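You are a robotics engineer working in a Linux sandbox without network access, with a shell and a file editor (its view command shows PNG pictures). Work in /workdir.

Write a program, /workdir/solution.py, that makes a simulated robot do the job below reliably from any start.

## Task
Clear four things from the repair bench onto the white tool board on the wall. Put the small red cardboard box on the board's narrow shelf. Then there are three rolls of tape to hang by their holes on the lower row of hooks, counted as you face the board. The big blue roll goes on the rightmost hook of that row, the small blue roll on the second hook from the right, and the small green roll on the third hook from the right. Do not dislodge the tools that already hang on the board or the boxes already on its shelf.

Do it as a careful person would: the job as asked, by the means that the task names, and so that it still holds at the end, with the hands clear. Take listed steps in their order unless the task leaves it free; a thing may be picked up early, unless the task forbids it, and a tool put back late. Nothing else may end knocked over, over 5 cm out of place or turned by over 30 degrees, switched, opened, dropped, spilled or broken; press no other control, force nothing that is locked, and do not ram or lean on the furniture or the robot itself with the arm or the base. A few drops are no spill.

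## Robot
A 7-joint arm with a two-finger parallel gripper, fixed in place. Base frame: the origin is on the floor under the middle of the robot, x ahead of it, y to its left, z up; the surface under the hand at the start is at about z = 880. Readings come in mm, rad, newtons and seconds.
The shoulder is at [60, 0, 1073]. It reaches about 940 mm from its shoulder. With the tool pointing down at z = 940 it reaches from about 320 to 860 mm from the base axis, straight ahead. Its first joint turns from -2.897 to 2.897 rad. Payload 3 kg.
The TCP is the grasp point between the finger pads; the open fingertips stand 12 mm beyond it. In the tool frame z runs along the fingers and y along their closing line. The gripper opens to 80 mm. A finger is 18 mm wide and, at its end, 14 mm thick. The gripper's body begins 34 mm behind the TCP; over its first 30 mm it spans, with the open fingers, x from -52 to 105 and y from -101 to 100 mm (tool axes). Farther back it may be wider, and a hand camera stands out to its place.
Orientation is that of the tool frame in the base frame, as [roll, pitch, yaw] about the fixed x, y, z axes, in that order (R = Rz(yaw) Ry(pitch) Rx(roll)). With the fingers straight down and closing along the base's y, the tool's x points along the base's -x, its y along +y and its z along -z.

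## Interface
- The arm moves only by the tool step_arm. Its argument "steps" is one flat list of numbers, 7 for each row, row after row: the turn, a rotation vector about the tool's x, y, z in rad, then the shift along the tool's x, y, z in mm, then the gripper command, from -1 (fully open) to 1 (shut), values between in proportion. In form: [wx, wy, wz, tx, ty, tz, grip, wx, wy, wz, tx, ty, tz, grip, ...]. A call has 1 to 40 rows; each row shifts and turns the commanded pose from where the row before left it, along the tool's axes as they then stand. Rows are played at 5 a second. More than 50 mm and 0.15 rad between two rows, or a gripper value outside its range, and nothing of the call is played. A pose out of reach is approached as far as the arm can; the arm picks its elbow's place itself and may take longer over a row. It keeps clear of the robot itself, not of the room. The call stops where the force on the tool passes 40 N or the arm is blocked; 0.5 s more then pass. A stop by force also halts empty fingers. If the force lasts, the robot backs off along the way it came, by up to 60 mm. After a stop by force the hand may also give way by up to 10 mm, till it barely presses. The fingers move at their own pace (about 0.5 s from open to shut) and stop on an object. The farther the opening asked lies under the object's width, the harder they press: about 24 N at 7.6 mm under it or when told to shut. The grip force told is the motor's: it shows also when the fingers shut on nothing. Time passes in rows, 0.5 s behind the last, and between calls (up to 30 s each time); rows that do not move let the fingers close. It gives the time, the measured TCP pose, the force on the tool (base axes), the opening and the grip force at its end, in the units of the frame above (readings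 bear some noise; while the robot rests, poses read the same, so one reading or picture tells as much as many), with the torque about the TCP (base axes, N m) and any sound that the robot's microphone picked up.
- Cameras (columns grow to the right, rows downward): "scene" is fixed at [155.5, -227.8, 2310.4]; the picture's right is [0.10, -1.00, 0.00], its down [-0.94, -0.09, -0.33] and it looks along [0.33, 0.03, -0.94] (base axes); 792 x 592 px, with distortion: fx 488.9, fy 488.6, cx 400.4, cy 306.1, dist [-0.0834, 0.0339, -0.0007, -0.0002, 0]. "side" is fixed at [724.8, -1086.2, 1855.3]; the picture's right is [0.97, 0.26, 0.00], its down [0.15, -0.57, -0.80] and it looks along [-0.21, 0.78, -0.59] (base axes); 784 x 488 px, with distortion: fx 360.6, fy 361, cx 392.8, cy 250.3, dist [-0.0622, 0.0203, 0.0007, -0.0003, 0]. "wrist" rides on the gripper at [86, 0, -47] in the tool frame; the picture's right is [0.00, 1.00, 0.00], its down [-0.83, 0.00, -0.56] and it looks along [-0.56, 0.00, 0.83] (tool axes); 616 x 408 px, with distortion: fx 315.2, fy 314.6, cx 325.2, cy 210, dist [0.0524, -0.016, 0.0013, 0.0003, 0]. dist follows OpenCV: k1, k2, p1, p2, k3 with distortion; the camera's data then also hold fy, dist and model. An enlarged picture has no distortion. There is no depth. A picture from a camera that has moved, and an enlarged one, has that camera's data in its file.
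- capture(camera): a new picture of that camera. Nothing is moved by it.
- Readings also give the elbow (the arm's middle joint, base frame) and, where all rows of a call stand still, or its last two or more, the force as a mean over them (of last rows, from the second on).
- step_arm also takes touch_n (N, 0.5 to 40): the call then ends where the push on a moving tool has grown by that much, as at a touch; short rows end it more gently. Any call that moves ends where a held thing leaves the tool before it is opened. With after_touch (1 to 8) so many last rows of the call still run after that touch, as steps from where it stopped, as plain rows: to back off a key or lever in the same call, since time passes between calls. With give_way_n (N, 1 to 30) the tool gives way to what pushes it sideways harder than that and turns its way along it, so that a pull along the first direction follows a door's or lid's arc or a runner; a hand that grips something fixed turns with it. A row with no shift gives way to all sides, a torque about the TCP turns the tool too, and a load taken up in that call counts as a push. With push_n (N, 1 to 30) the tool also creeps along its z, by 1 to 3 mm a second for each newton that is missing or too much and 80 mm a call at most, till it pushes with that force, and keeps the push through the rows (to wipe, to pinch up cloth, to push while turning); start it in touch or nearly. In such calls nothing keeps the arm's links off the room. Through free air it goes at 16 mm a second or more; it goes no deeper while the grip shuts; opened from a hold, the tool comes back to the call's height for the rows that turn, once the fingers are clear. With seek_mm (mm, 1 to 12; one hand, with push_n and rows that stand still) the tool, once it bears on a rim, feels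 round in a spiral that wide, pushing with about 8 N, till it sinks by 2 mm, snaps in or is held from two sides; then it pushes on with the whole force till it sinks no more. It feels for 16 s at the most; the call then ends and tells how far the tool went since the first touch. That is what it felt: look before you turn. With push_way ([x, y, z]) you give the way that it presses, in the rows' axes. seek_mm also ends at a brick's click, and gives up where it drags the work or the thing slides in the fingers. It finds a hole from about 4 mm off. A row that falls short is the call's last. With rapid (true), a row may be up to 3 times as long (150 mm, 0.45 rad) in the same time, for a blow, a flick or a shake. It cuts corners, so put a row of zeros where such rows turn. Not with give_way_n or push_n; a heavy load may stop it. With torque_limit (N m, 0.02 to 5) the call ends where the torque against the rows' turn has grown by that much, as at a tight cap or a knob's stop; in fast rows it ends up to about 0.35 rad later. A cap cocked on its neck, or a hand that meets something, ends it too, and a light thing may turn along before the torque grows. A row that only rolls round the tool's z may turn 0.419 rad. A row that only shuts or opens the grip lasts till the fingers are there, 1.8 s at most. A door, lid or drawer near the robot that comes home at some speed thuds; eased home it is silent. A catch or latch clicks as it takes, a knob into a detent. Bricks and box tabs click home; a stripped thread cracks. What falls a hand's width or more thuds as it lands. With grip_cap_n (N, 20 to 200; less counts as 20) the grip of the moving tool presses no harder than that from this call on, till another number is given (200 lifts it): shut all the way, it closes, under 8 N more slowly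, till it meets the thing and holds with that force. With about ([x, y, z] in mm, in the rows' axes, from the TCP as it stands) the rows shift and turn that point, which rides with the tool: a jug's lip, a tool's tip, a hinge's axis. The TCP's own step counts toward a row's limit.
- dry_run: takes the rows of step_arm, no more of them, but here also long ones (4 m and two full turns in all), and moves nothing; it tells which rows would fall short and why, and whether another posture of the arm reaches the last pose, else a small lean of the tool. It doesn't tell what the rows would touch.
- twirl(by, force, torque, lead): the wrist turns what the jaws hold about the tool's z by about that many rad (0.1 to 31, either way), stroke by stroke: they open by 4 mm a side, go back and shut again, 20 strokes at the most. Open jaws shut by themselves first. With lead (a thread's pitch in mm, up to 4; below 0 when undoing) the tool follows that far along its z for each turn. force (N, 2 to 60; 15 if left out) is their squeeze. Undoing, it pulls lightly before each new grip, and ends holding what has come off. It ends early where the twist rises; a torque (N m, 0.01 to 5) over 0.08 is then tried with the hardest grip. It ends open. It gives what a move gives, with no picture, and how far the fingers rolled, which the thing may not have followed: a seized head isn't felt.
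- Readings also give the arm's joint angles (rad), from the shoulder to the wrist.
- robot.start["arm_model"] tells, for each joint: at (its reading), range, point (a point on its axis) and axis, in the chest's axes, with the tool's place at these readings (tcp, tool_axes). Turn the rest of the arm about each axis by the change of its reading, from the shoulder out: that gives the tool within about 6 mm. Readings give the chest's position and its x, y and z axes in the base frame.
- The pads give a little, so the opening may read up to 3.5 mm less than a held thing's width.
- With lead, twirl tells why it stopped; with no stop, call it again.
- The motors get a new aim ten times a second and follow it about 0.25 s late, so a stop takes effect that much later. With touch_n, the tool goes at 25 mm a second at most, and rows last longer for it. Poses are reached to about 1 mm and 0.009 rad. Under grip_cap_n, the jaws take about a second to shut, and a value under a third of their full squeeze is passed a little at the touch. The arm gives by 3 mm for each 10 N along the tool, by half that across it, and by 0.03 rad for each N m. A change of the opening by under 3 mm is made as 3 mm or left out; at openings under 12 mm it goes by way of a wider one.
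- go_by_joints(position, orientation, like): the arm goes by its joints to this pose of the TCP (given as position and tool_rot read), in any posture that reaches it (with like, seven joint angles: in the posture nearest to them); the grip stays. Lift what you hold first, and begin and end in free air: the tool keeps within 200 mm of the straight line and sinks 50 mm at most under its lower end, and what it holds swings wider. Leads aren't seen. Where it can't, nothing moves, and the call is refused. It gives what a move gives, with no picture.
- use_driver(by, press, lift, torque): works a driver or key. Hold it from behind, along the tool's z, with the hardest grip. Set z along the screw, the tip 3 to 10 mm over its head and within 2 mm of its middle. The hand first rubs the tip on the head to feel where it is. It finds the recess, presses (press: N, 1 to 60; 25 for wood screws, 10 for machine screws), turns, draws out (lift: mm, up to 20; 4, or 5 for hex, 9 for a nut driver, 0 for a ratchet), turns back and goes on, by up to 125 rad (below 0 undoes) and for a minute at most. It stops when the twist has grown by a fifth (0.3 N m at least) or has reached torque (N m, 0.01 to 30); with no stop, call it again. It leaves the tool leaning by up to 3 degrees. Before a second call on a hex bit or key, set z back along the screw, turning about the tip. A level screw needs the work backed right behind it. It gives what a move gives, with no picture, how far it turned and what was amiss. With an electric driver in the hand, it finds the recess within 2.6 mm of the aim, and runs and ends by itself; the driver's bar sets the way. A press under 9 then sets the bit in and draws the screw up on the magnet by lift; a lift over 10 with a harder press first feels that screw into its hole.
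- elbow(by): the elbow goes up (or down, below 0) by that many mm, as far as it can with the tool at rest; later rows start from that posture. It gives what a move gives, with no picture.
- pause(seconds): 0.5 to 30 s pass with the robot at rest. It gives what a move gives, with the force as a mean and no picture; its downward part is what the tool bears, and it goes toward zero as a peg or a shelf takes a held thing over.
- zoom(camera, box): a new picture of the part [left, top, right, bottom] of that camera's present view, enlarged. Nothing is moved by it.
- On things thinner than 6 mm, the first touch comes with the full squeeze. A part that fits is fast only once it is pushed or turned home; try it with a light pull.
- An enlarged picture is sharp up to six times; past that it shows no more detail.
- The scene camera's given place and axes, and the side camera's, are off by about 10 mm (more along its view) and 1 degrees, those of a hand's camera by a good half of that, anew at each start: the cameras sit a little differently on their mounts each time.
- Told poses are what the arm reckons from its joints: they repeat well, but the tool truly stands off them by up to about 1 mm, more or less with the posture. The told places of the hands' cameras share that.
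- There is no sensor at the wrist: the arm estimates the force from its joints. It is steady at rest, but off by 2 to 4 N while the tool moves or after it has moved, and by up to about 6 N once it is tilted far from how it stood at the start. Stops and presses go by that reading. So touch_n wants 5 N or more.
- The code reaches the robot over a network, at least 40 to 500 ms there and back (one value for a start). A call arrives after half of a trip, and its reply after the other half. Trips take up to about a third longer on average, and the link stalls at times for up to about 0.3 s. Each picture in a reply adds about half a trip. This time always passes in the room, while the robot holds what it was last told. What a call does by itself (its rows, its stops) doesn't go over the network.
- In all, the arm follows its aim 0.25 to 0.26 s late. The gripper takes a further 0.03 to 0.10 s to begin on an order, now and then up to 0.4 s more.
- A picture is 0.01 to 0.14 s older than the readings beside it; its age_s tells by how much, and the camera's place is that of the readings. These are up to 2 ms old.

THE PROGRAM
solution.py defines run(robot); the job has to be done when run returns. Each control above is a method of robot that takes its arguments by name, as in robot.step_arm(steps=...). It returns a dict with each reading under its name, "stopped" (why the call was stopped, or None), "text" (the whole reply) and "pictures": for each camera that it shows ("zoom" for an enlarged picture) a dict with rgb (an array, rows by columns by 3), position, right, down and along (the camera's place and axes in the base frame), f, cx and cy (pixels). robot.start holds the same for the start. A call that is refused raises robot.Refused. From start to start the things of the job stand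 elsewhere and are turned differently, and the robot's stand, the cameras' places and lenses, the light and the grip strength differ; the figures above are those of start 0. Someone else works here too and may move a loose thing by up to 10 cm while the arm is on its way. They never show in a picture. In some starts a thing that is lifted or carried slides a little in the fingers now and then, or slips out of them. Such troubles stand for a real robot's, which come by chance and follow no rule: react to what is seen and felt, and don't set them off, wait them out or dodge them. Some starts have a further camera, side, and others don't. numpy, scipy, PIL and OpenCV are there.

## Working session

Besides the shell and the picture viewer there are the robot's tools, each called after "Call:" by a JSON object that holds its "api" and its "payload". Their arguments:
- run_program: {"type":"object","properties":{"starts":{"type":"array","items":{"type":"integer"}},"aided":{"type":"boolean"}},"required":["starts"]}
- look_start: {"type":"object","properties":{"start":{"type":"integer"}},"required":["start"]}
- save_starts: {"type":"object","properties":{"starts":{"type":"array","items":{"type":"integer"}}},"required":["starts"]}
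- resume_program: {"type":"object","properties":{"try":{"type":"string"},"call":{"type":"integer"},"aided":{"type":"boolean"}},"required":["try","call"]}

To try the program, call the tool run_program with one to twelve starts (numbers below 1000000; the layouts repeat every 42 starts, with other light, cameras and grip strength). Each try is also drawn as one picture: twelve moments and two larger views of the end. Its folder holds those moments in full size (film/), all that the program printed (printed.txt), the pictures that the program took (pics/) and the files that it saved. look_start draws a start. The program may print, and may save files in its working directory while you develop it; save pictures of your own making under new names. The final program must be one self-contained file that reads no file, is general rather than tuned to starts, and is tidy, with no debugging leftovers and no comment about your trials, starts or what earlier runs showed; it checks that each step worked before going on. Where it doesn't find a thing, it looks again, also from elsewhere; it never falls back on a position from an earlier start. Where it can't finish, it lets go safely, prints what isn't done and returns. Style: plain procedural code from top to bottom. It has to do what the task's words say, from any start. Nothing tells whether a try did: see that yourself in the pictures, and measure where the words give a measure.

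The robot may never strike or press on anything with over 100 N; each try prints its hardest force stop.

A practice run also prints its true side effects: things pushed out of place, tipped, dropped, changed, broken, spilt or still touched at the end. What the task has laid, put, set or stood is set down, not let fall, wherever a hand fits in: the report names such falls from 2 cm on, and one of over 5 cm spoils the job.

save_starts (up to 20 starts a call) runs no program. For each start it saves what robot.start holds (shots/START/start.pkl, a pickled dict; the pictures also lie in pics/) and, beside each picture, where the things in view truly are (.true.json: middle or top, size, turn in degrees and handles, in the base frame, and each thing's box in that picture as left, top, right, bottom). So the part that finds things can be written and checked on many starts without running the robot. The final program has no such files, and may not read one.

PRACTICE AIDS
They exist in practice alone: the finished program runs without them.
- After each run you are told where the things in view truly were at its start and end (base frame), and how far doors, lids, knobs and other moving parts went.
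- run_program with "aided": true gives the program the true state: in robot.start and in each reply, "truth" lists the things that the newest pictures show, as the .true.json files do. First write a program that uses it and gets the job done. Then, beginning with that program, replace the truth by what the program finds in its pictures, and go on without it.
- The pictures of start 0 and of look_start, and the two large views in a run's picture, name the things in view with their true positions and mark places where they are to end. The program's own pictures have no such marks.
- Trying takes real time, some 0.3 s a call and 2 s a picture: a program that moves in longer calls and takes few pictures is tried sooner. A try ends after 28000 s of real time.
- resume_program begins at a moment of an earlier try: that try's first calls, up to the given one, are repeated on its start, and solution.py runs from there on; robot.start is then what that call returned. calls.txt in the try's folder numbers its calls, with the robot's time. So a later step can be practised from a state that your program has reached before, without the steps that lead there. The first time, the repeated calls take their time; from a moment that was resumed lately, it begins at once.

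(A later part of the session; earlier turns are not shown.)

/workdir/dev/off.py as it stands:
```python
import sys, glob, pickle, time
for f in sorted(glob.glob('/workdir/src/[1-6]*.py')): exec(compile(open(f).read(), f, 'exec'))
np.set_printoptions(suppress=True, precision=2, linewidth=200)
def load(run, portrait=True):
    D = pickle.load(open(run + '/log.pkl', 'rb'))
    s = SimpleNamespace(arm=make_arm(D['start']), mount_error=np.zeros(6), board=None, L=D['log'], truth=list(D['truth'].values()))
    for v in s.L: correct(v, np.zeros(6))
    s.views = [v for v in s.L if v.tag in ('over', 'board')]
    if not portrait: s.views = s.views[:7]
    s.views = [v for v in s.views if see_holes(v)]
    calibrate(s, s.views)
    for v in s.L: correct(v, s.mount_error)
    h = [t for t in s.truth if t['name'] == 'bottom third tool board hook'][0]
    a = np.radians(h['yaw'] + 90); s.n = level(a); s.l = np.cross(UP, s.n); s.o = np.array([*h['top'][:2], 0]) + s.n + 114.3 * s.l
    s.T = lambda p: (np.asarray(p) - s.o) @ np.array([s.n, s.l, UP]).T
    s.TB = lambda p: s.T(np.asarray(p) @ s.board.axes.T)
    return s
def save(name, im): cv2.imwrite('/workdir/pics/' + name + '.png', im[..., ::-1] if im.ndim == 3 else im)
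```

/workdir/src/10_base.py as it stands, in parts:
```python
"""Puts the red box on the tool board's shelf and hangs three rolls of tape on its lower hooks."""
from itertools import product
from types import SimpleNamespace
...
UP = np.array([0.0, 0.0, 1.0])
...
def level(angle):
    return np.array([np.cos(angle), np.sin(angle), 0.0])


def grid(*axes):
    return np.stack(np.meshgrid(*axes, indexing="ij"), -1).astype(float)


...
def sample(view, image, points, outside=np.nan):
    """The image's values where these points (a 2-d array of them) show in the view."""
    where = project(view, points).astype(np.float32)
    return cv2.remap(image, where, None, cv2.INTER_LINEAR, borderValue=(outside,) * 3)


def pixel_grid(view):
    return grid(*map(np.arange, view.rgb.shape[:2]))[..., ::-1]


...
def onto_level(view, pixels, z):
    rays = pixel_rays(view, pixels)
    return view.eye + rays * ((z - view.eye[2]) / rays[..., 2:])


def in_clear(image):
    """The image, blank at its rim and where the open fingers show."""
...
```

View /workdir/pics/t3.png

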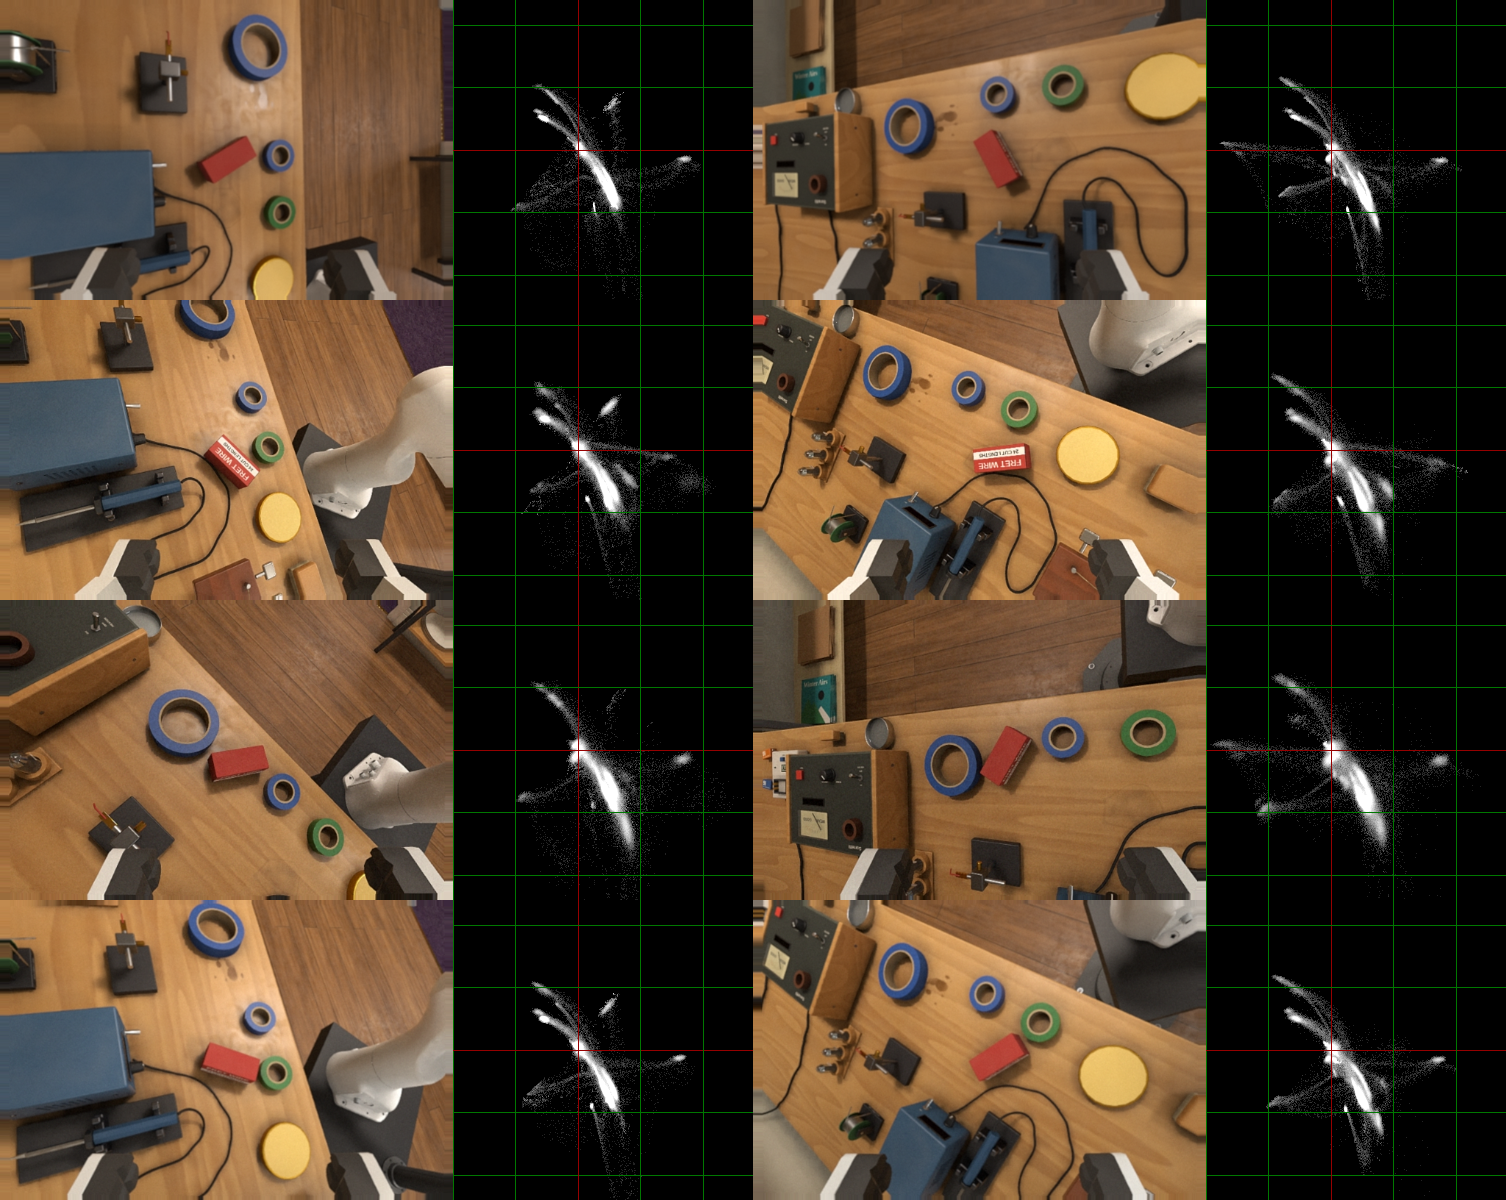

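```bash
cd /workdir; cat > src/30_bench.py <<'E'

# ---------------------------------------------------------------- the bench

def log_colour(s, view, blur):
    return np.log(cv2.GaussianBlur(view.rgb.astype(np.float32), (0, 0), blur) / s.board.white + 0.04).astype(np.float32)


def bench_height(s, views, places, heights):
    """The height at which the fine grain seen in the views agrees best."""
    grains = [in_clear(np.tanh(40 * (log_colour(s, view, 1.2) - log_colour(s, view, 4)).mean(2))) for view in views]
    scores = []
    for z in heights:
        seen = [sample(view, grain, places + z * UP) for view, grain in zip(views, grains)]
        pairs = np.array([a * b for a, b in combinations(seen, 2)])
        scores.append(np.nansum(pairs) / (np.isfinite(pairs).sum() + 500))
    return heights[np.argmax(scores)]


def bench_edge(s, views, near):
    """How far along the wall's normal the bench's front edge lies, beside a place on the bench."""
    board = s.board
    ins = near @ board.inward + np.arange(20.0, -350, -1)
    places = grid(ins, near @ board.left + np.arange(-200, 201, 8), [s.bench])[:, :, 0] @ board.axes.T
    steps = []
    for view in views:
        change = np.gradient(sample(view, in_clear(log_colour(s, view, 0.8)), places), axis=0)
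        step = np.linalg.norm(np.nan_to_num(np.ma.median(np.ma.masked_invalid(change), axis=1).filled(0)), axis=1)
        usable = (np.isfinite(change[..., 0]).mean(1) > 0.4) & (ins < view.eye @ board.inward)
        steps.append(np.where(usable, step, np.nan))
    steps = np.sort(steps, axis=0)
    return ins[np.nan_to_num(steps[:2].mean(0)).argmax()]


def height_map(s, views, middle):
    """Points on top of whatever stands on the bench round a place, by matching the views level by level."""
    span = np.arange(-190, 191, 3)
    places = grid(span, span, [0])[:, :, 0] + [*middle[:2], s.bench]
    images = [log_colour(s, view, 1.0) for view in views]
    images = [in_clear(image - 0.8 * cv2.GaussianBlur(image, (0, 0), 6)) for image in images]
    heights, costs = np.arange(0, 140, 4), []
    for z in heights:
        seen = [sample(view, image, places + z * UP) for view, image in zip(views, images)]
        pairs = [cv2.blur(np.nan_to_num(np.minimum(np.abs(a - b).sum(2), 0.4), nan=0.4), (5, 5)) for a, b in combinations(seen, 2)]
        costs.append(np.sort(pairs, axis=0)[:3].mean(0))
    return places, heights, np.array(costs)

E
sed -i 's/from itertools import product/from itertools import combinations, product/' src/10_base.py
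cat > dev/t7.py <<'E'
exec(open('/workdir/dev/off.py').read())
rows=[]
for run in sys.argv[1:]:
    s = load(run); b = s.board; t=time.time()
    sw=[v for v in s.L if v.tag=='sweep']
    s.bench=bench_height(s,sw,grid(np.arange(-800,800,8),np.arange(-800,800,8),[0])[:,:,0],np.arange(650,1100,3.)); print(run,s.bench,time.time()-t)
    row=[]
    for tag in sorted({v.tag for v in s.L if v.tag.startswith('close')}):
        V=[v for v in s.L if v.tag==tag]; c=np.array([*map(float,tag.split()[-2:]),0]); t=time.time()
        z=bench_height(s,V,c+grid(np.arange(-150,150,3),np.arange(-150,150,3),[0])[:,:,0],s.bench+np.arange(-12,12,0.5))
        e=bench_edge(s,V+sw,c)
        P,hs,C=height_map(s,V,c)
        print('  ',tag,z,s.TB([e,0,0])[0].round(1),round(time.time()-t,1))
        C=C+0.02*(hs>0)[:,None,None]
        H=hs[C.argmin(0)]; H[P@b.inward<e]=0
        H=cv2.medianBlur(H.astype(np.uint8),5)
        col=cv2.applyColorMap((H*1.8).astype(np.uint8),cv2.COLORMAP_TURBO)[...,::-1]
        o=np.nan_to_num(np.nanmean([sample(v,in_clear(v.rgb),P) for v in V],0)).astype(np.uint8)
        row+=[cv2.resize(x,(228,228),interpolation=0) for x in (o,col)]
    rows.append(np.hstack(row))
save('t3',np.vstack(rows))
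E
python dev/t7.py runs/012_* 2>&1 | grep -v -i warn
```

```text
  o=np.nan_to_num(np.nanmean([sample(v,in_clear(v.rgb),P) for v in V],0)).astype(np.uint8)
runs/012_start0 878.0 0.7324974536895752
   close fret wire box 402 -438 880.5 -605.2 0.5
   close insulating tape 290 -330 880.0 -605.1 0.5
   close insulating tape 290 -440 880.0 -605.2 0.5
   close masking tape 330 -640 880.5 -605.3 0.5
runs/012_start57 881.0 0.7165334224700928
   close fret wire box 348 183 880.5 -604.8 0.5
   close insulating tape 296 111 881.5 -605.4 0.5
   close insulating tape 375 35 880.0 -605.4 0.5
   close masking tape 544 -78 880.0 -604.8 0.5
runs/012_start60 881.0 0.7066676616668701
   close fret wire box 316 -330 879.5 -605.5 0.5
   close insulating tape 290 -130 879.5 -606.2 0.5
   close insulating tape 290 -240 879.0 -605.4 0.5
   close masking tape 330 -440 879.0 -605.7 0.4
runs/012_start7 878.0 0.729388952255249
   close fret wire box 377 221 881.0 -606.7 0.5
   close insulating tape 297 184 881.0 -606.4 0.5
   close insulating tape 375 106 880.5 -606.5 0.5
   close masking tape 544 -7 880.5 -607.1 0.5
```

View /workdir/pics/t3.png

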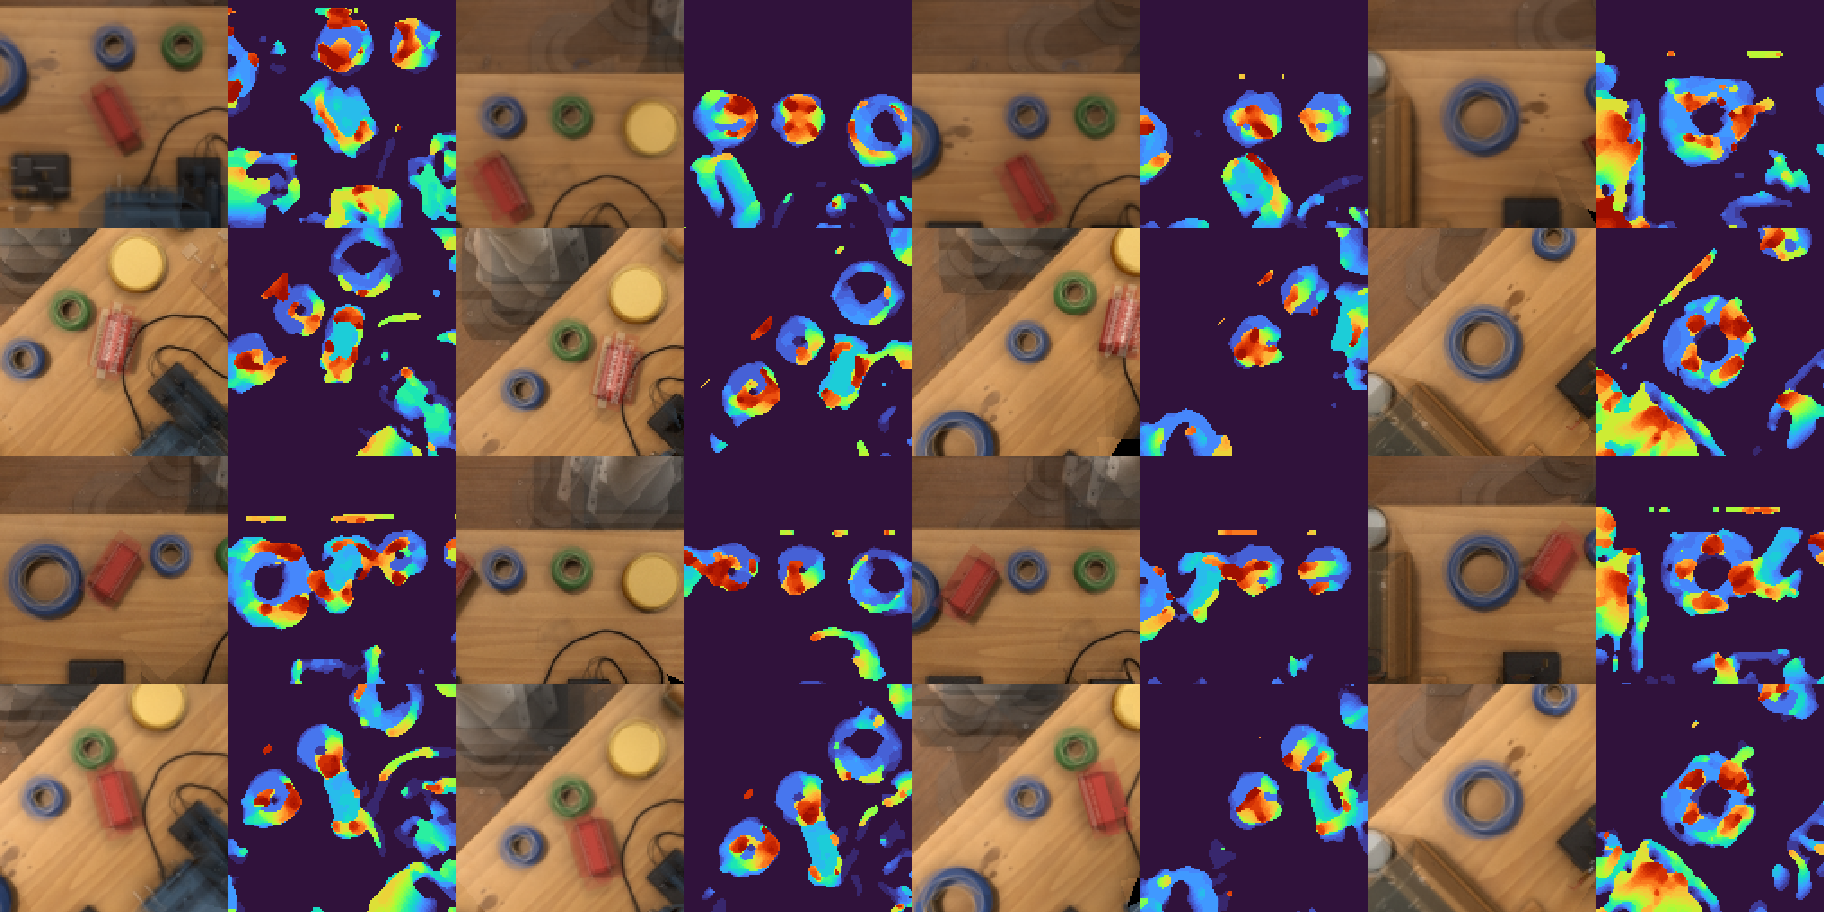

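```bash
cd /workdir; python - <<'E'
s=open('/workdir/src/30_bench.py').read()
a=s.index('def height_map(')
s=s[:a]+'''def clutter(s, views, middle):
    """The tops of all that stands on the bench round a place: what no view sees bare bench through."""
    span = np.arange(-210, 211, 4)
    places = grid(span, span, [0])[:, :, 0] + [*middle[:2], s.bench]
    on_bench = places @ s.board.inward > s.edge + 4
    levels = np.arange(8, 140, 4)
    solid = np.tile(on_bench, (len(levels), 1, 1))
    witnesses = np.zeros(solid.shape, int)
    for view in views:
        colour = log_colour(s, view, 0.8)
        wood = np.nanmedian(sample(view, in_clear(colour), places)[on_bench], axis=0)
        red, green, blue = np.moveaxis(colour - wood, 2, 0)
        gloss = blue - green
        bare = (np.abs(red - green + 0.45 * gloss) < 0.08) & (np.abs(gloss) < 0.32) & (green > -0.55)
        bare |= onto_level(view, pixel_grid(view), s.bench) @ s.board.inward < s.edge + 4
        bare = in_clear(ndimage.binary_opening(bare, iterations=2))
        seen = np.array([sample(view, bare, places + z * UP) for z in levels])
        solid &= ~(seen > 0.5)
        witnesses += np.isfinite(seen)
    standing = np.cumsum(~(solid & (witnesses >= 2)), axis=0) == 0
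    tops = ndimage.grey_opening(standing.sum(0), 2)
    return places, tops, levels

'''
open('/workdir/src/30_bench.py','w').write(s)
s=open('/workdir/dev/t7.py').read()
s=s.replace("P,hs,C=height_map(s,V,c)","s.edge=e; P,H,hs=clutter(s,V+sw,c); H=H*4+4*(H>0)").replace("        C=C+0.02*(hs>0)[:,None,None]\n        H=hs[C.argmin(0)]; H[P@b.inward<e]=0\n        H=cv2.medianBlur(H.astype(np.uint8),5)\n","").replace("print('  ',tag","0 and print('  ',tag")
open('/workdir/dev/t7.py','w').write(s)
E
python dev/t7.py runs/012_* 2>&1 | grep -v -i warn
```

```text
  return fnb._ureduce(a, func=_nanmedian, keepdims=keepdims,
  o=np.nan_to_num(np.nanmean([sample(v,in_clear(v.rgb),P) for v in V],0)).astype(np.uint8)
runs/012_start0 878.0 0.5879726409912109
runs/012_start57 881.0 0.5791988372802734
runs/012_start60 881.0 0.5875566005706787
runs/012_start7 878.0 0.6022355556488037
```

View /workdir/pics/t3.png

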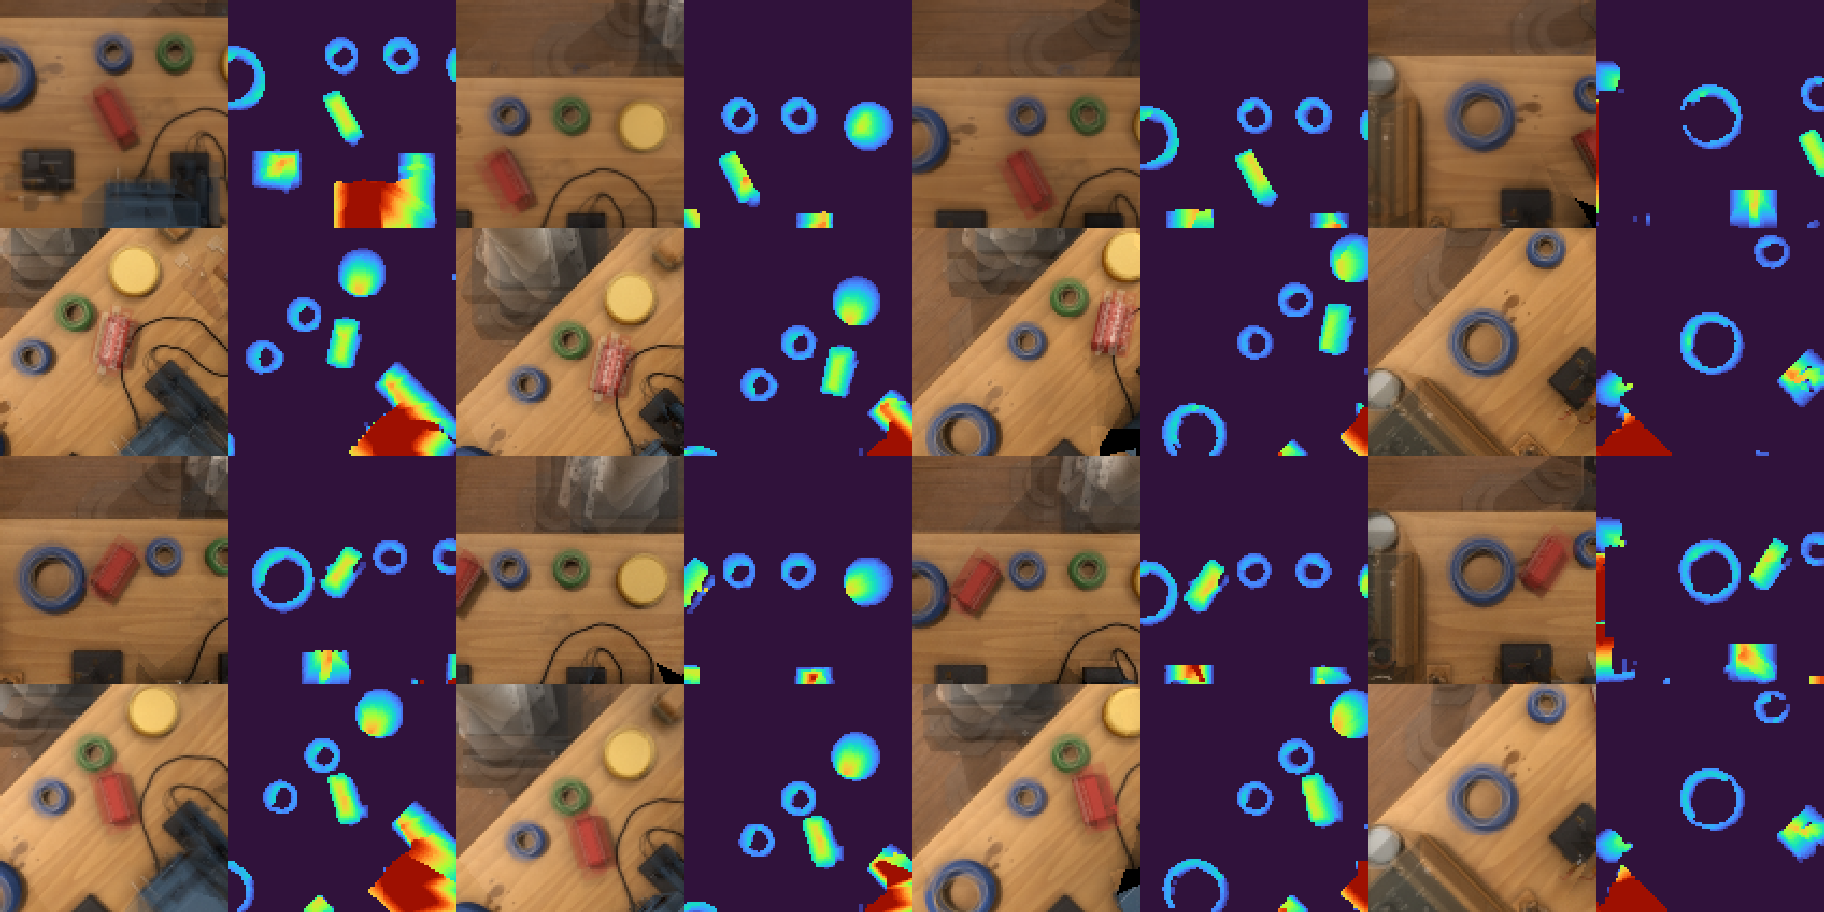

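```bash
cd /workdir; python - <<'E'
s=open('/workdir/src/30_bench.py').read()
a=s.index('def clutter(')
s=s[:a]+'''def clutter(s, views, middle):
    """The tops of all that stands on the bench round a place: what no view sees bare bench through."""
    span = np.arange(-210, 211, 4)
    places = grid(span, span, [0])[:, :, 0] + [*middle[:2], s.bench]
    on_bench = places @ s.board.inward > s.edge + 4
    levels = np.arange(8, 140, 4)
    solid = np.tile(on_bench, (len(levels), 1, 1))
    witnesses = np.zeros(solid.shape, int)
    for view in views:
        colour = log_colour(s, view, 0.8)
        beneath = sample(view, in_clear(colour), places)[on_bench]
        if np.isfinite(beneath).mean() < 0.4:
            continue
        red, green, blue = np.moveaxis(colour - np.nanmedian(beneath, axis=0), 2, 0)
        gloss = blue - green
        bare = (np.abs(red - green + 0.45 * gloss) < 0.07) & (np.abs(gloss) < 0.3) & (green > -0.3)
        bare = ndimage.binary_opening(bare, iterations=3)
        bare |= onto_level(view, pixel_grid(view), s.bench) @ s.board.inward < s.edge + 4
        seen = np.array([sample(view, in_clear(bare), places + z * UP) for z in levels])
        solid &= ~(seen > 0.5)
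        witnesses += np.isfinite(seen)
    solid = ndimage.binary_opening(solid & (witnesses >= 2), np.ones((2, 2, 2)))
    tops = (solid * levels[:, None, None]).max(0)
    return places, tops, levels

'''
open('/workdir/src/30_bench.py','w').write(s)
s=open('/workdir/dev/t7.py').read()
s=s.replace("P,H,hs=clutter(s,V+sw,c); H=H*4+4*(H>0)","P,H,hs=clutter(s,V+sw,c+60*s.n+(60*s.l if 'insul' in tag else 0))")
open('/workdir/dev/t7.py','w').write(s)
E
python dev/t7.py runs/012_* 2>&1 | grep -v -i warn
```

```text
  o=np.nan_to_num(np.nanmean([sample(v,in_clear(v.rgb),P) for v in V],0)).astype(np.uint8)
runs/012_start0 878.0 0.5757346153259277
runs/012_start57 881.0 0.592449426651001
runs/012_start60 881.0 0.6636898517608643
runs/012_start7 878.0 0.6702229976654053
```

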